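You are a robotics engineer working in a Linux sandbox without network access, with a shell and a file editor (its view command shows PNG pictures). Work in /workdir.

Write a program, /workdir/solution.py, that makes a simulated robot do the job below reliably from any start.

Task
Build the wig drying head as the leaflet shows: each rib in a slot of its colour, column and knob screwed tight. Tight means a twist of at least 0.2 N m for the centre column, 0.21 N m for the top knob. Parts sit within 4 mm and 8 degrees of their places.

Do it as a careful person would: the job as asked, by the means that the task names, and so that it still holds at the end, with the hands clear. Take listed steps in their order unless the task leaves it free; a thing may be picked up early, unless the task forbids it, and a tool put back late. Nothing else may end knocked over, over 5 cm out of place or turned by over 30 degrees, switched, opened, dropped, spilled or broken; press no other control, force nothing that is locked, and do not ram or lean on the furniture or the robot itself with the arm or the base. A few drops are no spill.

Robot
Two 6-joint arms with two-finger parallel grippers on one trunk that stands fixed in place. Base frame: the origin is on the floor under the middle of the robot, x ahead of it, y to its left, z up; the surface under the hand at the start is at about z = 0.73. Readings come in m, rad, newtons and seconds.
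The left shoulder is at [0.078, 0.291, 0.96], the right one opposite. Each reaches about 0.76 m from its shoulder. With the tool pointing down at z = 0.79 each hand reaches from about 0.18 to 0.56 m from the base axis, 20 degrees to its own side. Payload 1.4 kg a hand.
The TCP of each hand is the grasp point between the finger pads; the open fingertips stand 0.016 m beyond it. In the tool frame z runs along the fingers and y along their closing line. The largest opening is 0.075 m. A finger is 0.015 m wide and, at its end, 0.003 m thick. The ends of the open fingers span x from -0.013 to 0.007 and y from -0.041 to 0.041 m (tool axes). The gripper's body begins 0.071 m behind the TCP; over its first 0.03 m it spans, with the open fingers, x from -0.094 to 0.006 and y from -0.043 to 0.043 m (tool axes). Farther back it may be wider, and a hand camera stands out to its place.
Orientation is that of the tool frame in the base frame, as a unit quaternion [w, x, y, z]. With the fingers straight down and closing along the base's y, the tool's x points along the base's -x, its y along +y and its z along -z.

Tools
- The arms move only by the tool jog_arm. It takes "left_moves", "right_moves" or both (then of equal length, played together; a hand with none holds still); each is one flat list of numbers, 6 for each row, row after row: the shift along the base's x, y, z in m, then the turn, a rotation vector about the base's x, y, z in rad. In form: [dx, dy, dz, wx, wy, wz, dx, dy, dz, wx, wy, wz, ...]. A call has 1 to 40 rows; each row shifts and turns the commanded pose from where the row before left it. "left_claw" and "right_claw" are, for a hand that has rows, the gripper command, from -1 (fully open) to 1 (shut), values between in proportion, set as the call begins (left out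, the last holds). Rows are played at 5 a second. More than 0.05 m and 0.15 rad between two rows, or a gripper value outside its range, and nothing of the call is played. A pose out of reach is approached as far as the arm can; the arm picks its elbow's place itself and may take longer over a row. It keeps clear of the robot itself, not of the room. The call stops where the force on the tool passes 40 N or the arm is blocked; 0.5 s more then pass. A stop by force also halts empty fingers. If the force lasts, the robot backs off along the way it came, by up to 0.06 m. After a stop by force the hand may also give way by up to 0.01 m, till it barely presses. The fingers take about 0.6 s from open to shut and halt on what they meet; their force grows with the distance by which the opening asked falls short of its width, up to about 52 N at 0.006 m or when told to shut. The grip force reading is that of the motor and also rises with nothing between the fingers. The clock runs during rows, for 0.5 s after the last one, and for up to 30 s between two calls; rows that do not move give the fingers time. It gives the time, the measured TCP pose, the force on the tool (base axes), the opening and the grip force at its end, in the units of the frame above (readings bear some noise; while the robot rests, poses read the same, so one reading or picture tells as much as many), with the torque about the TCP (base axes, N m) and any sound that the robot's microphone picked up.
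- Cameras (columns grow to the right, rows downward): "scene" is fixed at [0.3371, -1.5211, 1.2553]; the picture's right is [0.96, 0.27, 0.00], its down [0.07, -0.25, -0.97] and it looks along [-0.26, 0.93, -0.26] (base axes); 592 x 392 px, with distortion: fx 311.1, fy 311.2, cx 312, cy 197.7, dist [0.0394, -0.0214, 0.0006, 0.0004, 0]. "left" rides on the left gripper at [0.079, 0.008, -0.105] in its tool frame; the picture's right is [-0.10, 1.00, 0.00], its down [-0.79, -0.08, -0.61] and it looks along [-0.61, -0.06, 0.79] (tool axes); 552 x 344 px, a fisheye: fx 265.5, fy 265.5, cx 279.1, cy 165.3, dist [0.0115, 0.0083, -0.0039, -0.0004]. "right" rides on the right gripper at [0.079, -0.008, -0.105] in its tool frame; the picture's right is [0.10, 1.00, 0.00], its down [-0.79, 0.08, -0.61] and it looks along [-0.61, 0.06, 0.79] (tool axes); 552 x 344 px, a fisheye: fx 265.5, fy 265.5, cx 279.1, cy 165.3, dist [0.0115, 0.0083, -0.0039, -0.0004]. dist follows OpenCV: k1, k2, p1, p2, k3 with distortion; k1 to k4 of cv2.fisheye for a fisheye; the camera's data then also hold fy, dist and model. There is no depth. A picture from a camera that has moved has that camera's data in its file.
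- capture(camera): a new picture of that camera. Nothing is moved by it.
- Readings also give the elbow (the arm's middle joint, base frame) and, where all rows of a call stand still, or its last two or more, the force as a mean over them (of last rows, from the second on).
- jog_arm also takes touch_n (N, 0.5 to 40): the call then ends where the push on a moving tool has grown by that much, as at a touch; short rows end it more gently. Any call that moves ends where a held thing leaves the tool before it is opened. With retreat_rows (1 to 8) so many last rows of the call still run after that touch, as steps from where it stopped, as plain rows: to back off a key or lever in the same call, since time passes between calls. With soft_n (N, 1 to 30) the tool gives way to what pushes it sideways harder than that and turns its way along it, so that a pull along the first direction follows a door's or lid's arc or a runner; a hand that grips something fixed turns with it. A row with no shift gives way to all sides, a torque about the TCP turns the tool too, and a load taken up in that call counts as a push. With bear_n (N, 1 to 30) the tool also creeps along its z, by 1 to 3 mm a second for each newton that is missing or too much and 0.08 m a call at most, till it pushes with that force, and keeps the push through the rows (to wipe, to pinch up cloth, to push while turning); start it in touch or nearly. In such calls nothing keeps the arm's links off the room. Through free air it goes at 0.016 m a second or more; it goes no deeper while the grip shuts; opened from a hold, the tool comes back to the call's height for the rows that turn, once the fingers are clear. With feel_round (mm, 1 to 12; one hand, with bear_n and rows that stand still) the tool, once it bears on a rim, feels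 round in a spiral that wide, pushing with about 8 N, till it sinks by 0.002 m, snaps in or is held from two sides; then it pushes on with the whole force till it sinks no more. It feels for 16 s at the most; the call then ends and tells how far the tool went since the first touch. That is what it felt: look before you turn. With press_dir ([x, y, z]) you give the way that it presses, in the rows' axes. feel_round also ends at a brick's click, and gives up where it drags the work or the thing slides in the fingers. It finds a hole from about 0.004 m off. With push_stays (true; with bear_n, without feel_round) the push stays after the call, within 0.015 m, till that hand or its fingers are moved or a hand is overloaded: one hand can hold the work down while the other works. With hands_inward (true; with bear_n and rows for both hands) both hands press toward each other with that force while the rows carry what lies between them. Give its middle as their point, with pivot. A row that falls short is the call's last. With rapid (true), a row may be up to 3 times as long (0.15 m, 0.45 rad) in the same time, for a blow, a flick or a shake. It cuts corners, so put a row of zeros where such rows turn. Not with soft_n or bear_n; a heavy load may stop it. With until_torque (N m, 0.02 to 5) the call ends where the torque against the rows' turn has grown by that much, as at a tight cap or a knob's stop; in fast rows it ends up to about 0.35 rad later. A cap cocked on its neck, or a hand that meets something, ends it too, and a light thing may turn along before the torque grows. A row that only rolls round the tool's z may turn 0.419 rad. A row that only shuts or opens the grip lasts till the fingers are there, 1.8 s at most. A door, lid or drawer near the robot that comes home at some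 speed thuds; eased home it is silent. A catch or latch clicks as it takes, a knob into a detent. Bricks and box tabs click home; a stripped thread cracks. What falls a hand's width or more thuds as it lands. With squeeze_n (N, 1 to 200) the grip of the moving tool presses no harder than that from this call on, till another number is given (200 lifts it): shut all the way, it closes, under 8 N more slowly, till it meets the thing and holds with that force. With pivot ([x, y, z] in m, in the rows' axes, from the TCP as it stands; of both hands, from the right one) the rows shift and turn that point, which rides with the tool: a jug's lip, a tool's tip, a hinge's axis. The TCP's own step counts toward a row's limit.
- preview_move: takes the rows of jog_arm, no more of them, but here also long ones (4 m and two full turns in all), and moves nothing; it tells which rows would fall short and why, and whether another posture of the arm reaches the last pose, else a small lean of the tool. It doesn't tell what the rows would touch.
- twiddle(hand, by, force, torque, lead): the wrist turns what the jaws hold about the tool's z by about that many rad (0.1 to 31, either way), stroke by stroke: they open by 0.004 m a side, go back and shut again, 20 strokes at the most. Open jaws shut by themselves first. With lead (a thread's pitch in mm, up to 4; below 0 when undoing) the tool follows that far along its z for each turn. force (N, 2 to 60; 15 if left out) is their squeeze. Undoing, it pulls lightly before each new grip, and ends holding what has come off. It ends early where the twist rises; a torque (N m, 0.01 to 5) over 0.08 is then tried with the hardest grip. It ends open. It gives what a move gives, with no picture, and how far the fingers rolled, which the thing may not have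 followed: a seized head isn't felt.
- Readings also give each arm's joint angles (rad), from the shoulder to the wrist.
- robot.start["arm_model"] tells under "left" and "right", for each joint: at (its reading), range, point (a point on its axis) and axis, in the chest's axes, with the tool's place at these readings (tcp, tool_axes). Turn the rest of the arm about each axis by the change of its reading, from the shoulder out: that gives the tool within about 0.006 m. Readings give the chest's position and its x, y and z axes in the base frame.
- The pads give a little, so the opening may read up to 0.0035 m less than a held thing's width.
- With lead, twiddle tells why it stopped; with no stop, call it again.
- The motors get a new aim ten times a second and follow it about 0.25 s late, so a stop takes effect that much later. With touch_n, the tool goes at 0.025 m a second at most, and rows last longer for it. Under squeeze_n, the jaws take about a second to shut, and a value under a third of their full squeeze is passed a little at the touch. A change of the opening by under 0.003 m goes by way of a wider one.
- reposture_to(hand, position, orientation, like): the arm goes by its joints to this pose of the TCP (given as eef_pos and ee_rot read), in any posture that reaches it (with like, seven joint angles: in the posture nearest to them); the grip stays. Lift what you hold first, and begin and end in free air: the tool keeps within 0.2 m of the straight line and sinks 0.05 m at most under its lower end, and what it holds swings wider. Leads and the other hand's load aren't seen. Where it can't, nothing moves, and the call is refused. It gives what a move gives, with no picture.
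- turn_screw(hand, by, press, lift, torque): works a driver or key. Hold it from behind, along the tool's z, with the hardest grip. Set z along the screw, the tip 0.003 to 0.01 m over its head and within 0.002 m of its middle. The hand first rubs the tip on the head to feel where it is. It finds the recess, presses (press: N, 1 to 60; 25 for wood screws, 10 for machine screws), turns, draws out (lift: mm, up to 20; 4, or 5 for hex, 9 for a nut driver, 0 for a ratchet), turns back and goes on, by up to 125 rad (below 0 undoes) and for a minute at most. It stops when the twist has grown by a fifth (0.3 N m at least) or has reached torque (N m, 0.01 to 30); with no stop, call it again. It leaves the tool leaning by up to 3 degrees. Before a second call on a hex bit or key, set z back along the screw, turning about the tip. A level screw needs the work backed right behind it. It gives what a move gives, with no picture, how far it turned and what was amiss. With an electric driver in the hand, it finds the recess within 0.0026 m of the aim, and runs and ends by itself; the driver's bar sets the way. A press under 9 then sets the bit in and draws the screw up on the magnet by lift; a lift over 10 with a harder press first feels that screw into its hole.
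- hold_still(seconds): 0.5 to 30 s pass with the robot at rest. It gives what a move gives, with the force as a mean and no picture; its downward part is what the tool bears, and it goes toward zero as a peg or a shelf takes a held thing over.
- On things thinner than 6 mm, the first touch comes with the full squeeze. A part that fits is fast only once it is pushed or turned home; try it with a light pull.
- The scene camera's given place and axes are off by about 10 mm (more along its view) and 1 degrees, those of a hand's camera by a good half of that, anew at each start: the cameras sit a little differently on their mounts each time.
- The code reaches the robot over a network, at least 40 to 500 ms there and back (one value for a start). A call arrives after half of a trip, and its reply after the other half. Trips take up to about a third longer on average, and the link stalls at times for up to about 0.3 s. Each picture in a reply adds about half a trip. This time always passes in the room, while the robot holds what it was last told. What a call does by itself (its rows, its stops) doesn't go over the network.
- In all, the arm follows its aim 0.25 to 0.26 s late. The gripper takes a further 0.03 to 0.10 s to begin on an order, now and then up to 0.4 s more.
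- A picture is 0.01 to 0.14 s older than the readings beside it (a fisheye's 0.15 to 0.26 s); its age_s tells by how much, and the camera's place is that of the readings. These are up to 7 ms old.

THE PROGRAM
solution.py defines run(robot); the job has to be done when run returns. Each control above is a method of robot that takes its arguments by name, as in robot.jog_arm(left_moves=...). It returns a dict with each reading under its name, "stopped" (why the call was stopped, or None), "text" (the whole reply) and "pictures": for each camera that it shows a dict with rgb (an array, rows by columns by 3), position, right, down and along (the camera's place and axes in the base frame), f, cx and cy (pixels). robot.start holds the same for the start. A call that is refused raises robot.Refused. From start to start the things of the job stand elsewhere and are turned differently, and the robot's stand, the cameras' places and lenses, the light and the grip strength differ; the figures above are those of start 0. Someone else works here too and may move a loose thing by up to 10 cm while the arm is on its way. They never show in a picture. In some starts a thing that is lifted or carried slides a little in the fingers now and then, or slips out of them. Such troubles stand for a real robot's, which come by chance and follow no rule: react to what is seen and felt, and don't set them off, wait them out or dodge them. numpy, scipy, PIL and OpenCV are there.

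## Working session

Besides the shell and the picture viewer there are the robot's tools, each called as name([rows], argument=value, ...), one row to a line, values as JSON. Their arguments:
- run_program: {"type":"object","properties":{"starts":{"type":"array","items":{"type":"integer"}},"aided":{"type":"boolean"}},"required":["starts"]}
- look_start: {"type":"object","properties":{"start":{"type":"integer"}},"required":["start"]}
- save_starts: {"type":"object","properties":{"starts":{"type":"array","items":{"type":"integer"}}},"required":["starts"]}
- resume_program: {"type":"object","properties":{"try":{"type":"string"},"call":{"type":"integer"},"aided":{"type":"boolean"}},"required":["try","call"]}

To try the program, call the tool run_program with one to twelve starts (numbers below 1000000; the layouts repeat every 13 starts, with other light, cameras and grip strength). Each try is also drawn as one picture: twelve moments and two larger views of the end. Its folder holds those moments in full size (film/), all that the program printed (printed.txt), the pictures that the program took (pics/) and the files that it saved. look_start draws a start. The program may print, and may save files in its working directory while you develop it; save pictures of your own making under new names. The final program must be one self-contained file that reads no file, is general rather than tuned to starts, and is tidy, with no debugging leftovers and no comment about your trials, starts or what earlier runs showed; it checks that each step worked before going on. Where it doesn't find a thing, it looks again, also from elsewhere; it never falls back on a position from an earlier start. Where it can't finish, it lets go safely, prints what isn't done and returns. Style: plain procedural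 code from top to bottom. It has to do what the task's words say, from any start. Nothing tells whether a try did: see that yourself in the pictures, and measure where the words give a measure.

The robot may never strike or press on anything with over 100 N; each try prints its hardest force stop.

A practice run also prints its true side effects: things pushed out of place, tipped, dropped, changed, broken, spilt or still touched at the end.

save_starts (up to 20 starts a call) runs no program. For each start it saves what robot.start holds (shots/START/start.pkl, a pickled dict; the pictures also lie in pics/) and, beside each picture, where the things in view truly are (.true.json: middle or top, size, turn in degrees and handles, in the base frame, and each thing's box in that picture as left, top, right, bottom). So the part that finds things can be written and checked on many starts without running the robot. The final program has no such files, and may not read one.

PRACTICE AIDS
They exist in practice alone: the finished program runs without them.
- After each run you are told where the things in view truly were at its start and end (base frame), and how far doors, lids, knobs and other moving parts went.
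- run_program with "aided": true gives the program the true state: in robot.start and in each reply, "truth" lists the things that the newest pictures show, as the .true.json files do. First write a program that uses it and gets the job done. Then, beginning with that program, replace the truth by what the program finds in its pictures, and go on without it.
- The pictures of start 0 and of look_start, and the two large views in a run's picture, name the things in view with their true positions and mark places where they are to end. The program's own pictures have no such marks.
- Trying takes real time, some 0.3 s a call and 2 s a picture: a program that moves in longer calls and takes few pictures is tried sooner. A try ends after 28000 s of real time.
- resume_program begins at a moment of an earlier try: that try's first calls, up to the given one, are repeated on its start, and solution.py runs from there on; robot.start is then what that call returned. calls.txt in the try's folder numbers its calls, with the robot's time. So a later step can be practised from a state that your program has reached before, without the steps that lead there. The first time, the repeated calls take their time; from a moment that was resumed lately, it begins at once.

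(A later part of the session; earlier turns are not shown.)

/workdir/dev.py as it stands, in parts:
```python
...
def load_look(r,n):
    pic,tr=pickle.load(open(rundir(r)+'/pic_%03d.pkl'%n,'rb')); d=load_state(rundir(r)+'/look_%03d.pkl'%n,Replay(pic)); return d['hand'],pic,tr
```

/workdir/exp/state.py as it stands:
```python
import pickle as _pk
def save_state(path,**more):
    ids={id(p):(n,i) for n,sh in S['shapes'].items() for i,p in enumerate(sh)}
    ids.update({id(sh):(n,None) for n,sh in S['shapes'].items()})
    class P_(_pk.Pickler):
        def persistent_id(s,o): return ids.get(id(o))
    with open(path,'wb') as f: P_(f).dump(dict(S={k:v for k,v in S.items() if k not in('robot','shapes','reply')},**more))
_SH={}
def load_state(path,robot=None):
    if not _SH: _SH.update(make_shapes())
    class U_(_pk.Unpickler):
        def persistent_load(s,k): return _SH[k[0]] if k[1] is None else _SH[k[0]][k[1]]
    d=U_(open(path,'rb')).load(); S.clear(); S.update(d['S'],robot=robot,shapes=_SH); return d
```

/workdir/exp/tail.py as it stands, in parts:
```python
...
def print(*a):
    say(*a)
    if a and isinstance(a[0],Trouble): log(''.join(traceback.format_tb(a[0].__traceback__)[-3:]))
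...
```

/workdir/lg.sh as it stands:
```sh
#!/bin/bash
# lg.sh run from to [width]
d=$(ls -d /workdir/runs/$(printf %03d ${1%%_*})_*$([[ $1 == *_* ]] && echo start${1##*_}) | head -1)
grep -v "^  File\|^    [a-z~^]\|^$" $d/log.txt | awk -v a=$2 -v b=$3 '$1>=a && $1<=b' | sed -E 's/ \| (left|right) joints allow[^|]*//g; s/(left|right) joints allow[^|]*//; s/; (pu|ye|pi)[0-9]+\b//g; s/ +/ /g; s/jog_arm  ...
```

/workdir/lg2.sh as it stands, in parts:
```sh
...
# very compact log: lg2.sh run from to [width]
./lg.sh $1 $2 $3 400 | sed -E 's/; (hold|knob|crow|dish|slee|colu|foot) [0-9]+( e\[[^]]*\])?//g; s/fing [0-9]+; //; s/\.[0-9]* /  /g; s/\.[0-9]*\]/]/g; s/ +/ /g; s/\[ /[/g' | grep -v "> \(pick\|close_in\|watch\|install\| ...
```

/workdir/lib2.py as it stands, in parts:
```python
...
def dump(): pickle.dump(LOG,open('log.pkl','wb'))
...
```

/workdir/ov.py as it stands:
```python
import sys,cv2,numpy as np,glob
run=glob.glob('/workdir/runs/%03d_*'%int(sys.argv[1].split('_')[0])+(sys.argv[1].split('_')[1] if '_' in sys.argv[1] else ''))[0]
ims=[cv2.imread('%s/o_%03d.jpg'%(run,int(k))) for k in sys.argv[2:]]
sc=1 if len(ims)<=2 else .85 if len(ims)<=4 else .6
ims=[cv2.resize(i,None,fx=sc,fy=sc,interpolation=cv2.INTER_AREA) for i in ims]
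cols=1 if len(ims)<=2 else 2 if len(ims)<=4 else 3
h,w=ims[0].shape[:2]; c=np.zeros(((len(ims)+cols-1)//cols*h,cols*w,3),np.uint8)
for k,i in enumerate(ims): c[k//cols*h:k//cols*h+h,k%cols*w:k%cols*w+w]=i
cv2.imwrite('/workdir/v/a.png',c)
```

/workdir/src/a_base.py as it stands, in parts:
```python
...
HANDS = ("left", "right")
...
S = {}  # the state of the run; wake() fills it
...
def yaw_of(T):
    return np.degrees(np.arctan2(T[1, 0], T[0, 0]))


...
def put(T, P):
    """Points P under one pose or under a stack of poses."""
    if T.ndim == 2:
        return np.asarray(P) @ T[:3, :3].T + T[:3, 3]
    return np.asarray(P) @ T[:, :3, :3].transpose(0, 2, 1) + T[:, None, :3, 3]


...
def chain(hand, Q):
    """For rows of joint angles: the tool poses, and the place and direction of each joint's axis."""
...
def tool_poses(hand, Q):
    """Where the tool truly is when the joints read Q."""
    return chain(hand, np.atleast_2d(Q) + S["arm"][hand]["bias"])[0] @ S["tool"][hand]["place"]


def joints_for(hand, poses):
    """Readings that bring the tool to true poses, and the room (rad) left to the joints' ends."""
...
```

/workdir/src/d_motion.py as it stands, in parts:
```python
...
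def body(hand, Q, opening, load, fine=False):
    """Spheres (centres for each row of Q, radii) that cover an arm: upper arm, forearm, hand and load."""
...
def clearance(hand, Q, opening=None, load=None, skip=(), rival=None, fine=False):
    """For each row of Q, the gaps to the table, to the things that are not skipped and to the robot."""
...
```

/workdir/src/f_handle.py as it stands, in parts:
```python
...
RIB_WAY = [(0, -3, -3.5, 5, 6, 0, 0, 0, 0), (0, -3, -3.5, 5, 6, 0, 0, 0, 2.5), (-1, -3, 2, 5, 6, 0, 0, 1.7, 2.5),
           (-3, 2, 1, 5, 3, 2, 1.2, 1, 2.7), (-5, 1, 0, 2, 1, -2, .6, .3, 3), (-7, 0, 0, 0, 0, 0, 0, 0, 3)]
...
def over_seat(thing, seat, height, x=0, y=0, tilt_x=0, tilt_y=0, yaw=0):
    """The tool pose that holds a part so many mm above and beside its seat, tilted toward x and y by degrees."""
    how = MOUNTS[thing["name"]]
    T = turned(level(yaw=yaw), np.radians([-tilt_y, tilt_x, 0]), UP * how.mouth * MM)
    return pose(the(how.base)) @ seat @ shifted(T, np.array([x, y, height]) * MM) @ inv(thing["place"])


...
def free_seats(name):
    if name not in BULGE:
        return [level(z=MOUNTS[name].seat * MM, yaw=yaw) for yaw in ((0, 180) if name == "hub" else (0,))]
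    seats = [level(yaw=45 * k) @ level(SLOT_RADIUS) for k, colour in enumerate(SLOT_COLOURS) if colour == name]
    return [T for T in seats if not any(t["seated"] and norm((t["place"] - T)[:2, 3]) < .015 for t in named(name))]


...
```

```bash
cd /workdir; f(){ ./lg.sh $1 $2 $3 600 | grep -v "File\|standing\| want" | sed -E 's/; (hold|knob|crow|slee|colu|hub|purp|pink|yell) [0-9]+( e\[[^]]*\])?//g; s/fing [0-9]+; //; s/\.[0-9]* /  /g; s/\.[0-9]*\]/]/g; s/ +/ /g; s/\[ /[/g; s/hand out of reach, approached as far as the arm can//' | cut -c1-${4:-150}; }; f 33_119 38 90; echo; f 33_115 46 62; echo; f 33_110 38 50
```

```text
 38 106 l 40 [480 25 840] F [-4 7 0] op 32 
 39 107 l 1 [480 25 840] F [-2 4 -1 ] op 32 
 39 107 > push_home left dish
 40 109 l 8 [479 26 771] F [-0 -0 4] op 32 
 41 109 look r dish 90 e[-8 3 2]
 42 111 l 1 [481 27 773] F [1 -2 -0] op 32 
 43 112 l 1 [480 26 773] F [-0 -0 -0] op 44 
 44 113 l 3 [472 19 808] F [0 -1 -2] op 44 
 44 113 > check_seat right dish
 45 113 look r dish 89 e[-6 3 1]; foot 25 e[-7 3 1]
 45 113 done 0 dish clock 113 cpu 47 real 273
 45 113 > bring_foot
 46 120 l 17 [479 37 856] F [6 -4 0] op 24 
 47 120 look l foot 34 e[-7 3 1]; dish 82 e[-6 4 1]
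 48 122 l 2 [479 40 885] F [0 -0 -2] op 24 
 48 122 > lose foot
 48 122 the foot is not where it was
 48 122 > take_stock
 48 122 > look_at left
 49 124 l 6 [466 206 979] F [4 0 2] op 74 
 50 124 look l dish 71 e[-6 4 1]
 50 124 > look_at right
 51 129 r 7 [481 -194 930 ] F [-2 0 -2] op 75 
 52 129 look r dish 92 e[-6 4 1]; foot 91 e[-6 4 1]
 52 129 > inspect_post
 52 129 > look_at left
 53 133 l 6 [447 22 906] F [-5 5 -2 ] op 74 
 54 133 look l dish 74 e[-6 4 1]; foot 26 e[-6 4 1]
 54 133 > look_at right
 55 138 r 4 [491 -79 865] F [-4 -0 0] op 75 
 56 138 look r dish 89 e[-6 3 1]; foot 91 e[-6 3 1]
 56 138 > bring_foot
 56 138 > rest right
 57 145 r 15 [299 -319 1037 ] F [2 0 1] op 75 
 58 147 l 6 [483 25 865] F [-9 7 -1] op 24 
 59 147 look l dish 80 e[-6 3 1]; foot 33 e[-7 4 1]
 60 150 l 2 [490 19 889] F [-3 0 -1] op 24 
 60 150 > lose foot
 60 150 the foot is not where it was
 60 150 > take_stock
 60 150 > look_at right
 61 154 r 9 [300 -112 1005] F [1 -0 2 ] op 75 
 62 154 look r dish 80 e[-6 3 1]
 62 154 > look_at left
 63 160 l 8 [450 236 965] F [5 0 1] op 75 
 64 160 look l dish 53 e[-6 3 1]; foot 78 e[-7 4 1]
 64 160 > inspect_post
 64 160 > look_at left
 65 164 l 5 [514 106 892] F [-6 0 -0] op 75 
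 66 164 look l dish 71 e[-6 3 1]; foot 6 e[-7 4 1]
 66 164 > look_at right
 67 168 r 6 [425 -20 879] F [-3 -1 1 ] op 75 
 68 168 look r dish 80 e[-6 3 1]; foot 8 e[-7 4 1]
 68 168 > bring_foot
 68 168 > rest right
 69 173 r 10 [302 -321 1037] F [0 0 -2] op 75 
 70 177 l 14 [473 27 861] F [-8 5 -0] op 25 
 71 177 look l dish 78 e[-6 4 1]; foot 50 e[-7 3 1]
 72 180 l 3 [475 27 835] F [-0 1 0] op 25 
 73 180 look l dish 83 e[-6 4 1]; foot 59 e[-7 3 1]
 74 181 l 2 [478 29 813] F [2 -2 -0] op 25 
 75 182 l 1 [479 28 812] F [0 -1 2] op 9 
 76 183 l 1 [478 28 813] F [-5 1 -2] op 8 
 77 186 l 8 [478 28 819] F [-4 4 -17] op 8 
 78 189 l 13 [319 26 816] F [4 -4 -18] op 8 
 79 191 l 7 [318 29 812] F [2 -2 4] op 8 
 80 192 l 1 [318 29 812] F [-0 0 -0] op 8 
 81 193 l 1 [318 29 812] F [0 0 0] op 24 
 82 194 l 3 [312 29 847] F [0 -0 -1] op 24 
 83 194 look l dish 84 e[-6 1 1]; foot 85 e[-7 1 1]
 83 194 done 1 foot clock 194 cpu 77 real 437
 83 194 > install sleeve
 83 194 > pick left sleeve
 84 200 l 11 [224 284 819] F [0 -3 8] op 47 
 85 200 look l dish 94 e[-6 1 1]; foot 63 e[-7 1 1]
 86 202 l 3 [227 290 816] F [-1 -3 8] op 47 stopped in row 3 (left hand): the force on the tool passed its limit at 43 N (the readings are from after 
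 86 202 the left hand was stopped: stopped in row 3 (left hand): the force on the tool passed its limit at 43 N (the readings are from after the stop)
 86 202 > take_stock
 86 202 > install sleeve
 86 202 > pick left sleeve
 87 211 l 17 [219 258 789 ] F [-2 0 0] op 47 | stops so far: 1, the hardest at 43 N
 88 211 look l fing 72
 89 213 l 2 [204 274 775] F [1 -2 -0] op 47 | stops so far: 1, the hardest at 43 N
 90 213 look l fing 72

 46 118 l 1 [472 72 837] F [3 -1 0] op 25 
 47 118 look l foot 54 e[3 -7 0]; dish 87 e[4 -7 0]
 48 121 l 2 [471 73 813] F [0 -0 2 ] op 25 
 49 122 l 1 [471 72 811] F [-5 1 2] op 8 
 50 124 l 1 [471 71 811] F [2 -2 -0] op 8 
 51 126 l 7 [468 71 818] F [-8 5 -18] op 8 
 52 129 l 12 [321 30 846] F [1 -0 -0] op 0 
 53 130 l 6 [320 31 844] F [-1 0 -0] op 0 stopped in row 1 (left hand): the held thing left the tool; the commanded pose is now the measured one | sto
 54 131 l 1 [320 32 844] F [-2 2 -0] op 16 
 55 133 l 3 [317 31 881] F [-0 1 -2] op 16 
 55 133 the left hand was stopped: stopped in row 1 (left hand): the held thing left the tool; the commanded pose is now the measured one
 55 133 > take_stock
 55 133 > bring_foot
 56 135 l 2 [324 26 859] F [-3 3 -0] op 24 
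 57 135 > lose foot
 57 135 look l foot 2 e[2 -5 0]; dish 9 e[3 -6 1]
 58 142 l 2 [326 26 886 ] F [-1 1 -2] op 24 
 58 142 > lose foot
 58 142 the foot is not where it was
 58 142 > take_stock
 58 142 > look_at left
 59 145 l 6 [260 25 974] F [1 -0 0 ] op 74 
 60 145 look l dish 74 e[3 -6 1]
 60 145 > look_at right
 61 152 r 6 [253 -182 947] F [3 -0 0 ] op 74 
 62 152 look r dish 91 e[3 -6 1]; foot 89 e[3 -5 0]
 62 152 > inspect_post
 62 152 > look_at left

 38 82 l 8 [455 46 767] F [-0 0 3] op 32 
 39 82 look r foot 81 e[11 23 1]; dish 98 e[10 23 2]
 40 84 l 1 [455 46 768] F [-5 2 1] op 32 
 41 85 l 1 [455 45 768] F [-2 0 -0] op 44 
 42 86 l 3 [461 55 805] F [-4 0 0] op 44 
 42 86 > check_seat right dish
 43 86 look r foot 69 e[11 23 1]; dish 82 e[11 23 2]
 43 86 done 0 dish clock 86 cpu 32 real 218
 43 86 > bring_foot
 43 86 > rest right
 44 91 r 10 [273 -324 1037] F [1 1 -1] op 74 
 45 95 l 15 [454 42 860 ] F [6 -4 0] op 24 
 46 95 look l foot 34 e[11 24 1]; dish 87 e[11 23 1]
 47 98 l 2 [454 42 890] F [1 -0 -0] op 24 
 47 98 > lose foot
 47 98 the foot is not where it was
 47 98 > take_stock
 47 98 > look_at left
 48 100 l 5 [336 -38 986] F [1 -1 0] op 75 
 49 100 look l dish 75 e[11 23 1]
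 49 100 > look_at left
 50 106 l 7 [251 43 953] F [1 -0 -0] op 75 
```

```bash
cd /workdir; cat > t2.py <<'E'
exec(open('dev.py').read())
np.set_printoptions(precision=1)
h,pic,tr=load_look('33_119',85); a=S['arm'][h]
print([t['name'] for t in S['missing']])
for q in (a['q'],a['goal']):
    T=tool_poses(h,q)[0]; print(T[:3,3]*1e3,T[:3,0],T[:3,2],clearance(h,q,rival=S['arm']['right']['q'])*1e3,q)
    c,r=body(h,q,a['opening'],np.zeros((0,3))); c=c[0]
    d=norm(np.maximum(np.abs(c - [0, 0, .83]) - [.165, .43, .027], 0), axis=-1) - r
    k=np.argsort(d)[:8]; print(k,d[k]*1e3,c[k[:3]]*1e3)
    print(chain(h,q[None])[1][0]*1e3)
E
python3 t2.py; python3 ov.py 33_119 85
```

```text
[]
[215.8 286.1 820.8] [-1.   0.3  0.1] [-0.1  0.  -1. ] [[73.6 17.9 22.8]] [ 0.2  0.1  2.5  0.7  1.6 -0.1]
[  0 165 164 170 193 197 162 163] [-13.   33.4  33.6  33.6  34.   34.3  34.3  34.5] [[ 60.  300.1 889. ]
 [198.4 261.6 814.5]
 [198.6 260.6 819.2]]
[[  60.   300.1  919. ]
 [  79.8  296.7  959.9]
 [  95.5  294.  1223.4]
 [ 281.7  262.5 1056.1]
 [ 315.4  256.8  979.5]
 [ 274.4  264.9  947.1]]
[199.5 287.  814.5] [-1.   0.3  0.2] [-0.2  0.  -1. ] [[67.5 10.  14.6]] [ 0.2  0.1  2.5  0.7  1.6 -0.1]
[  0 170 165 164 169 163 162 197] [-13.   16.7  16.9  17.5  18.   18.8  19.2  19.2] [[ 60.  300.1 889. ]
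 [181.4 267.  799.9]
 [181.9 262.4 809.2]]
[[  60.   300.1  919. ]
 [  79.8  296.7  959.9]
 [ 105.7  292.3 1222.6]
 [ 281.9  262.5 1044.4]
 [ 310.2  257.7  965.6]
 [ 266.9  265.9  936.2]]
```

View /workdir/v/a.png

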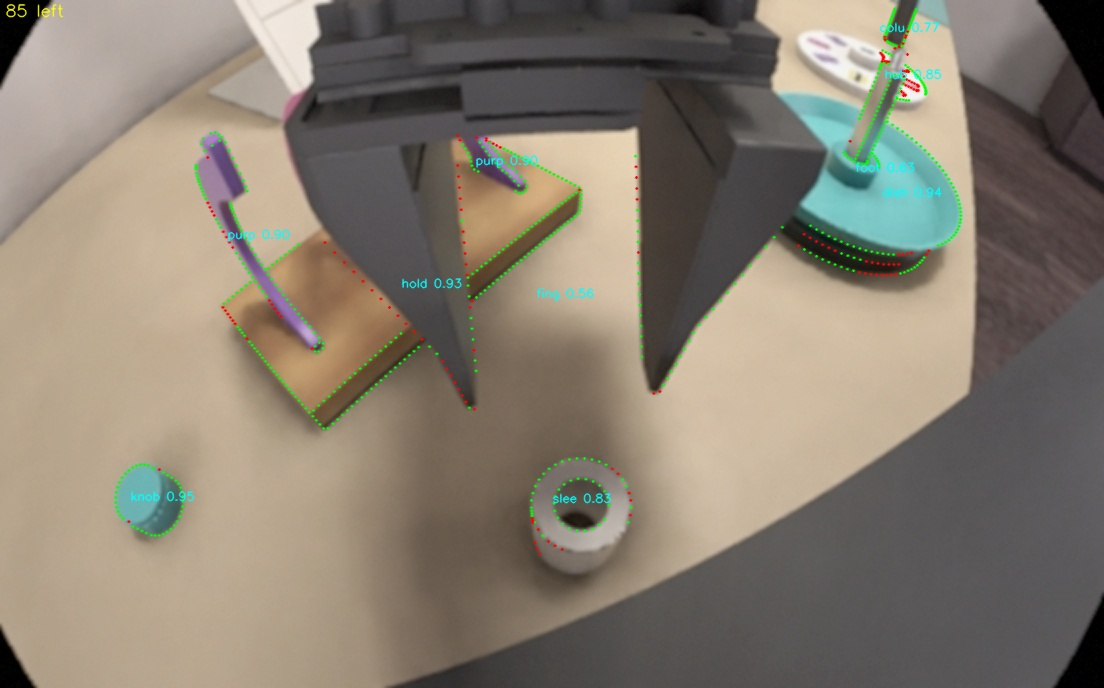

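```bash
cd /workdir; cat > t2.py <<'E'
exec(open('dev.py').read())
np.set_printoptions(precision=0)
R=[]
for f in sorted(glob.glob('runs/03[13]_*/look_*.pkl')):
    load_state(f)
    for h in HANDS:
        a=S['arm'][h]; key=(f[5:17],h,round(a['q'].sum(),4))
        if any(r[0]==key for r in R[-6:]): continue
        T,p,ax=chain(h,np.array([a['goal']+a['bias'],a['q']+a['bias']])); cam=put(T[0]@S['tool'][h]['place'],(.081,0,-.11))
        R.append((key,f[-7:-4],norm(cam-p[0,1])*1e3,(T[1,:3,3]-T[0,:3,3])*1e3,(cam-p[0,1])*1e3,S['held'][h] and S['held'][h]['name']))
pickle.dump(R,open('/tmp/t2.pkl','wb'))
for r in sorted(R,key=lambda r:r[2])[:12]: print(r[0][:2],r[1],round(r[2]),r[3],r[4])
print()
for r in sorted([r for r in R if r[5] is None and r[0][0][:3]=='033'],key=lambda r:-norm(r[3]))[:12]: print(r[0][:2],r[1],round(r[2]),r[3])
E
time python3 t2.py
```

```text
('031_start106', 'left') 081 65 [ 1. -1. -0.] [ 61.   5. -22.]
('033_start119', 'left') 085 65 [16. -1.  6.] [ 61.   6. -23.]
('031_start106', 'left') 083 74 [-2. -0. -2.] [ 57.   6. -47.]
('031_start107', 'left') 084 82 [-0.  0.  2.] [ 65. -32.  39.]
('033_start115', 'right') 064 88 [ 3. -2.  0.] [88.  4. -0.]
('033_start115', 'left') 146 89 [0. 1. 2.] [ 67. -58.   5.]
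('033_start115', 'right') 062 89 [ 3. -2.  1.] [89.  5. -0.]
('033_start115', 'left') 149 90 [0. 1. 1.] [ 70. -56.   4.]
('033_start115', 'left') 158 90 [-0.  2.  1.] [ 70. -56.   4.]
('033_start115', 'left') 153 90 [-0.  1.  1.] [ 70. -56.   4.]
('033_start114', 'left') 324 98 [-0. -2.  0.] [ 87. -40. -19.]
('033_start114', 'left') 317 98 [ 0. -2.  1.] [ 87. -40. -19.]

('033_start119', 'left') 085 65 [16. -1.  6.]
('033_start110', 'right') 204 372 [  1.  -4. -11.]
('033_start110', 'right') 207 367 [  1.  -3. -11.]
('033_start110', 'right') 220 506 [ -2. -11.  -0.]
('033_start110', 'right') 176 213 [5. 3. 9.]
('033_start110', 'right') 211 367 [  1.  -2. -10.]
('033_start110', 'right') 215 366 [  1.  -2. -10.]
('033_start119', 'left') 062 471 [ 8. -7. -0.]
('033_start110', 'right') 327 227 [ 0. -5. -8.]
('033_start110', 'right') 325 227 [ 1. -5. -8.]
('033_start110', 'right') 030 332 [-6. -3. -7.]
('033_start110', 'right') 034 329 [-6. -3. -7.]
real	0m15.767s
user	0m10.260s
sys	0m1.879s
```

```bash
cd /workdir; cat > lg3.sh <<'E'
#!/bin/bash
./lg.sh $1 $2 $3 600 | grep -v "File\|standing\| want" | sed -E 's/; (hold|knob|crow|slee|colu|hub|purp|pink|yell|dish|foot) [0-9]+( e\[[^]]*\])?//g; s/fing [0-9]+; //; s/\.[0-9]* /  /g; s/\.[0-9]*\]/]/g; s/ +/ /g; s/\[ /[/g; s/hand out of reach, approached as far as the arm can//' | cut -c1-${4:-150}
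E
chmod +x lg3.sh; grep -h "hand out of reach" runs/033_*/log.txt | sed -E 's/ +/ /g; s/hand out of reach, approached as far as the arm can//; s/F \[[^]]*\]//' | cut -c1-190; ./lg3.sh 33_114 423 437 110;  ./lg.sh 33_114 606 666 130 | grep -v "look\|standing\|File" | sed -E 's/F \[[^]]*\]//'| grep -v "op 5[0-9]" | cut -c1-140
```

```text
 17 53 jog_arm r 26 [388.6 -49.4 792.9]  op 49.1 right : row 10 (row 10: the arm would meet the other arm; short by 0.012 m and 0.105 rad) | right joints allow a turn about the tool's z of: 
 200 453 jog_arm r 26 [ 334.6 -123.1 944.9]  op 75.0 right : row 9 (row 9: the arm would meet the other arm; short by 0.02 m and 0.07 rad) | right joints allow a turn about the tool's z of: 
 201 454 jog_arm r 3 [ 333.7 -124. 943. ]  op 75.0 right : row 1 (row 1: the arm would meet the other arm; short by 0.012 m and 0.035 rad) | right joints allow a turn about the tool's z of: 
 216 487 jog_arm r 34 [275. -70.2 910.4]  op 21.2 right : row 6 (row 6: the arm would meet the other arm; short by 0.004 m and 0.035 rad) | right joints allow a turn about the tool's z of: [
 364 836 jog_arm r 22 [ 230.7 -184. 791.3]  op 74.8 right : row 12 (row 12: the arm would meet the other arm; short by 0.012 m and 0.14 rad) | right joints allow a turn about the tool's z of
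 365 836 jog_arm r 3 [ 231. -184.3 791.2]  op 74.8 right : row 1 (row 1: the arm would meet the robot's body; short by 0.009 m and 0.017 rad) | right joints allow a turn about the tool's z o
 184 418 jog_arm l 1 [318. 41.4 916.2]  op 46.8 Tz -0.02 g 0 left : row 1 (row 1: the arm can't take that pose from this posture; short by 0.0 m and 0.052 rad) | left joints allow a turn abo
 355 771 jog_arm l 5 [292.2 -27.6 888.6]  op 4.5 left : row 4 (row 4: the arm would meet the other arm; short by 0.005 m and 0.017 rad) | left joints allow a turn about the tool's z of: [1.0
 375 804 jog_arm l 5 [291.6 -24. 888.5]  op 4.5 left : row 4 (row 4: the arm would meet the other arm; short by 0.004 m and 0.017 rad) | left joints allow a turn about the tool's z of: [1.04
 396 840 jog_arm l 5 [293.8 -26.6 887. ]  op 4.5 left : row 4 (row 4: the arm would meet the other arm; short by 0.005 m and 0.017 rad) | left joints allow a turn about the tool's z of: [1.0
 427 931 jog_arm r 28 [ 176.6 -314.5 934.7]  op 74.9 right : row 11 (row 11: the arm would meet the robot's body; short by 0.004 m and 0.035 rad) | right joints allow a turn about the tool's
 428 933 jog_arm r 14 [ 240.2 -206.1 893.7]  op 74.9 right : row 7 (row 7: the arm would meet the robot's body; short by 0.02 m and 0.122 rad) | right joints allow a turn about the tool's z 
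 429 934 jog_arm r 10 [ 240.2 -206.1 893.7]  op 74.9 right : row 1 (row 1: the arm would meet the robot's body; short by 0.021 m and 0.14 rad) | right joints allow a turn about the tool's z 
 430 935 jog_arm r 10 [ 240.1 -206.2 893.6]  op 74.9 right : row 1 (row 1: the arm would meet the robot's body; short by 0.014 m and 0.14 rad) | right joints allow a turn about the tool's z 
 431 936 jog_arm r 6 [ 240.1 -206.2 893.6]  op 74.9 right : row 1 (row 1: the arm would meet the robot's body; short by 0.025 m and 0.14 rad) | right joints allow a turn about the tool's z o
 432 937 jog_arm r 6 [ 240.1 -206.2 893.5]  op 74.9 right : row 1 (row 1: the arm would meet the robot's body; short by 0.026 m and 0.14 rad) | right joints allow a turn about the tool's z o
 433 938 jog_arm r 9 [ 240. -206.2 893.5]  op 74.9 right : row 1 (row 1: the arm would meet the robot's body; short by 0.017 m and 0.14 rad) | right joints allow a turn about the tool's z of
 434 940 jog_arm r 9 [ 240. -206.3 893.5]  op 74.9 right : row 1 (row 1: the arm would meet the robot's body; short by 0.015 m and 0.14 rad) | right joints allow a turn about the tool's z of
 175 409 jog_arm l 1 [318.8 31.2 914.5]  op 47.1 Tz 0.00 g 0 left : row 1 (row 1: the arm can't take that pose from this posture; short by 0.0 m and 0.052 rad) | left joints allow a turn abo
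 415 871 jog_arm l 5 [298.6 -37.4 888.5]  op 4.4 left : row 4 (row 4: the arm would meet the other arm; short by 0.004 m and 0.017 rad) | left joints allow a turn about the tool's z of: [1.0
 434 898 jog_arm l 5 [299.1 -37.5 886.9]  op 4.4 left : row 3 (row 3: the arm would meet the other arm; short by 0.005 m and 0.017 rad) | left joints allow a turn about the tool's z of: [1.0
 453 924 jog_arm l 5 [297.5 -36.9 888.4]  op 4.4 left : row 3 (row 3: the arm would meet the other arm; short by 0.004 m and 0.017 rad) | left joints allow a turn about the tool's z of: [1.0
 423 909 l 1 [330 -22 890] F [-3 3 -0] op 3 
 424 910 l 2 [331 -23 898] F [-2 2 -2] op 3 
 424 910 the yellow does not go in
 424 910 > take_stock
 424 910 > install yellow
 424 910 > mount left yellow
 424 910 > rest right
 425 918 r 14 [298 -317 1039] F [-2 0 -2] op 74 
 426 919 l 2 [331 -25 907] F [-4 4 -1] op 3 
 426 919 > watch right yellow hub
 427 931 r 28 [176 -314 934] F [0 -0 0] op 74 right : row 11 (row 11: the arm would meet the robot's body; sho
 428 933 r 14 [240 -206 893] F [2 0 1] op 74 right : row 7 (row 7: the arm would meet the robot's body; short 
 428 933 the right hand was stopped: out of reach
 429 934 r 10 [240 -206 893] F [1 1 1] op 74 right : row 1 (row 1: the arm would meet the robot's body; short 
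 430 935 r 10 [240 -206 893] F [2 1 1] op 74 right : row 1 (row 1: the arm would meet the robot's body; short 
 430 935 the right hand was stopped: out of reach
 431 936 r 6 [240 -206 893] F [1 1 1] op 74 right : row 1 (row 1: the arm would meet the robot's body; short b
 432 937 r 6 [240 -206 893] F [1 1 2] op 74 right : row 1 (row 1: the arm would meet the robot's body; short b
 432 937 the right hand was stopped: out of reach
 433 938 r 9 [240 -206 893] F [2 1 1 ] op 74 right : row 1 (row 1: the arm would meet the robot's body; short 
 434 940 r 9 [240 -206 893] F [1 0 0] op 74 right : row 1 (row 1: the arm would meet the robot's body; short b
 434 940 the right hand was stopped: out of reach
 434 940 no place for the right hand to go to
 434 940 > take_stock
 434 940 > install yellow
 434 940 > mount left yellow
 434 940 > rest right
 435 945 r 13 [299 -318 1038] F [-2 1 -2] op 74 
 436 946 l 2 [330 -25 902] F [2 -1 0 ] op 3 
 436 946 > watch right yellow hub
 437 962 r 15 [246 -37 924] F [1 0 1] op 74 
 607 1373 l 19 [312.4 36.4 965.9]  op 27.7 Tz 0.05 g 15 
 610 1384 l 19 [312.4 35.9 965. ]  op 28.7 Tz 0.09 g 16 
 613 1397 l 19 [312.2 35.7 964.1]  op 29.3 Tz 0.09 g 16 
 616 1409 l 19 [312.1 35.6 962.7]  op 29.1 Tz 0.09 g 17 
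 619 1422 l 19 [312.6 36.8 962.2]  op 27.3 Tz -0.15 g 17 stopped in row 19 (left hand): the torque grew by the amo
 622 1431 l 15 [314. 33.6 962.6]  op 27.3 Tz 0.31 g 19 
 625 1439 l 15 [315.4 30. 963.6]  op 27.2 Tz 0.22 g 24 
 628 1447 l 15 [314.4 31.4 963.4]  op 27.2 Tz 0.21 g 28 
 631 1455 l 15 [316.2 27.1 964.1]  op 25.5 Tz 0.20 g 30 
 634 1458 the fingers have missed the knob
 634 1458 > take_stock
 634 1458 > screw_home knob
 641 1482 l 19 [315. 36.9 963.8]  op 27.9 Tz -0.16 g 14 stopped in row 9 (left hand): the torque grew by the amou
 644 1490 l 15 [309.7 45.5 962.7]  op 28.6 Tz 0.13 g 20 
 647 1497 l 19 [315.8 37.6 964. ]  op 28.4 Tz -0.20 g 16 stopped in row 9 (left hand): the torque grew by the amo
 650 1505 l 15 [309.9 45.1 962.1]  op 28.4 Tz 0.18 g 22 
 653 1513 l 15 [312.8 35.7 959.8]  op 27.5 Tz 0.32 g 27 
 656 1521 l 15 [309.7 44.6 962.2]  op 27.3 Tz 0.23 g 26 
 659 1529 l 15 [308.8 47.2 963.1]  op 27.1 Tz 0.26 g 32 
 662 1536 l 15 [310.1 43. 962.9]  op 28.6 Tz 0.82 g 47 
 663 1537 the knob is tight: 0.76 N m
 665 1538 > lose foot
 665 1538 done 16 screw knob clock 1538 cpu 400 real 2832
 665 1538 > rest left
 666 1543 > rest right
```

```bash
cd /workdir; for s in 108 110 111 112 116 118; do grep -h "Tz\|screw_home" runs/033_start$s/log.txt | grep -v "op [45][0-9]\.\|File\|(the" | sed -E 's/.*> screw_home (.).*/\n\1:/; s/.* jog_arm . ([0-9]+) .*Tz (\S+) g ([0-9]+) *(stopped in row ([0-9]+))?.*/\2@\5/; s/@$//' | tr '\n' ' '; echo; done
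cat > t2.py <<'E'
exec(open('dev.py').read())
np.set_printoptions(precision=0)
load_state('runs/033_start114/ck_434.pkl'); h='right'; a=S['arm'][h]
for q in (a['q'],):
    T=tool_poses(h,q)[0]; print(T[:3,3]*1e3,T[:3,0]*100,T[:3,2]*100,clearance(h,q,rival=S['arm']['left']['q'])*1e3,q*100)
    c,r=body(h,q,a['opening'],np.zeros((0,3))); c=c[0]
    d=norm(np.maximum(np.abs(c - [0, 0, .83]) - [.165, .43, .027], 0), axis=-1) - r
    k=np.argsort(d)[:8]; print(k,d[k]*1e3,c[k[:4]]*1e3); print(c[:22:1][[0,1,2,8,9,15,16,18,19,20,21]]*1e3)
load_state('runs/033_start117/ck_277.pkl'); t=S['held']['left']; print(inv(t['place'])[:3]*100)
for seat in free_seats('yellow'):
  for y in (1,-1):
    for row in RIB_WAY[::2]:
        T=over_seat(t,seat,row[0]+12,row[1],row[2]*y,row[3],row[4]*y,row[5]); Q,room=joints_for('left',T); print(yaw_of(seat),y,room*100,clearance('left',Q,load=np.zeros((0,3)),skip=[t])*1e3,Q*100)
E
python3 t2.py
```

```text
 c: 0.09 0.07 0.07 0.05 0.07 0.06 -0.11@16 0.46  k: 0.08 0.07 0.08 0.04 0.09 0.12 0.08 0.09 0.08 0.13 -0.10@9 0.39 
 c: 0.07 0.10 0.08 0.04 0.07 0.05 -0.12@16 0.37  k: 0.07 0.10 0.14 0.04 0.08 0.04 0.10 0.05 0.07 -0.08@19 0.53 
 c: 0.12 0.04 0.10 0.06 0.05 0.06 -0.17@16 0.46  k: 0.09 0.09 0.10 0.09 0.11 0.05 0.08 0.09 0.11 0.15 -0.21@9 0.39 
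 c: 0.05 0.08 0.12 0.04 0.03 0.09 -0.15@16 0.42  k: 0.09 0.09 0.07 0.08 0.07 0.06 0.07 0.06 0.04 -0.07@19 0.46 
 c: 0.05 0.08 0.06 0.08 0.04 0.04 -0.17@16 0.35 0.38  k: 0.02 0.12 0.05 0.09 0.07 0.08 0.04 0.10 0.06 0.11 -0.17@9 0.07 -0.10@9 0.12 -0.11@9 0.15 0.18 0.30 0.45 
 c: 0.03 0.09 0.08 0.08 0.08 0.06 -0.10@16 0.32 0.36 0.41  k: 0.08 0.05 0.04 0.07 0.09 0.07 0.10 0.08 0.05 0.18 -0.11@9 0.24 0.16 0.27 0.41 
[ 245. -206.  900.] [-51. -81. -27.] [ 53.  -6. -84.] [[136.  60.  29.]] [ 84. -41. 255.  64. 198. -10.]
[  0   1 103  75 102  76  68  69] [-13.  37.  45.  48.  49.  49.  52.  54.] [[  60. -300.  889.]
 [  60. -300.  939.]
 [ 188. -180.  896.]
 [ 203. -187.  886.]]
[[  60. -300.  889.]
 [  60. -300.  939.]
 [  73. -285.  960.]
 [  15. -353. 1168.]
 [   5. -364. 1203.]
 [ 139. -209. 1132.]
 [ 161. -183. 1120.]
 [ 202. -135. 1065.]
 [ 160. -197. 1035.]
 [ 150. -231. 1007.]
 [ 150. -271.  975.]]
[[  64.    1.  -76.    2.]
 [   0. -100.   -1.   -0.]
 [ -76.    0.  -64.    7.]]
0.0 1 [-100.] [[117.  60. 201.]] [[  51.  122.   43.  156.   91. -216.]]
0.0 1 [-100.] [[115.  60. 202.]] [[  49.  122.   43.  156.   92. -216.]]
0.0 1 [-100.] [[121.  60. 197.]] [[  55.  121.   41.  157.  101. -216.]]
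0.0 -1 [-100.] [[131.  60. 193.]] [[  58.  120.   39.  156.  105. -216.]]
0.0 -1 [-100.] [[130.  60. 192.]] [[  59.  120.   38.  156.  105. -216.]]
0.0 -1 [-100.] [[123.  60. 195.]] [[  56.  121.   40.  157.  103. -216.]]
180.0 1 [43.] [[128.  40.   1.]] [[119. -14. 262. -11. 224.  48.]]
180.0 1 [45.] [[127.  48.  -0.]] [[120. -12. 261. -10. 226.  50.]]
180.0 1 [40.] [[131.  40.   4.]] [[111. -19. 265. -12. 209.  47.]]
180.0 -1 [31.] [[126.  34.  -1.]] [[107. -25. 274. -24. 205.  52.]]
180.0 -1 [30.] [[125.  30.  -2.]] [[105. -27. 276. -24. 203.  50.]]
180.0 -1 [38.] [[131.  37.   4.]] [[108. -21. 267. -14. 206.  47.]]
```

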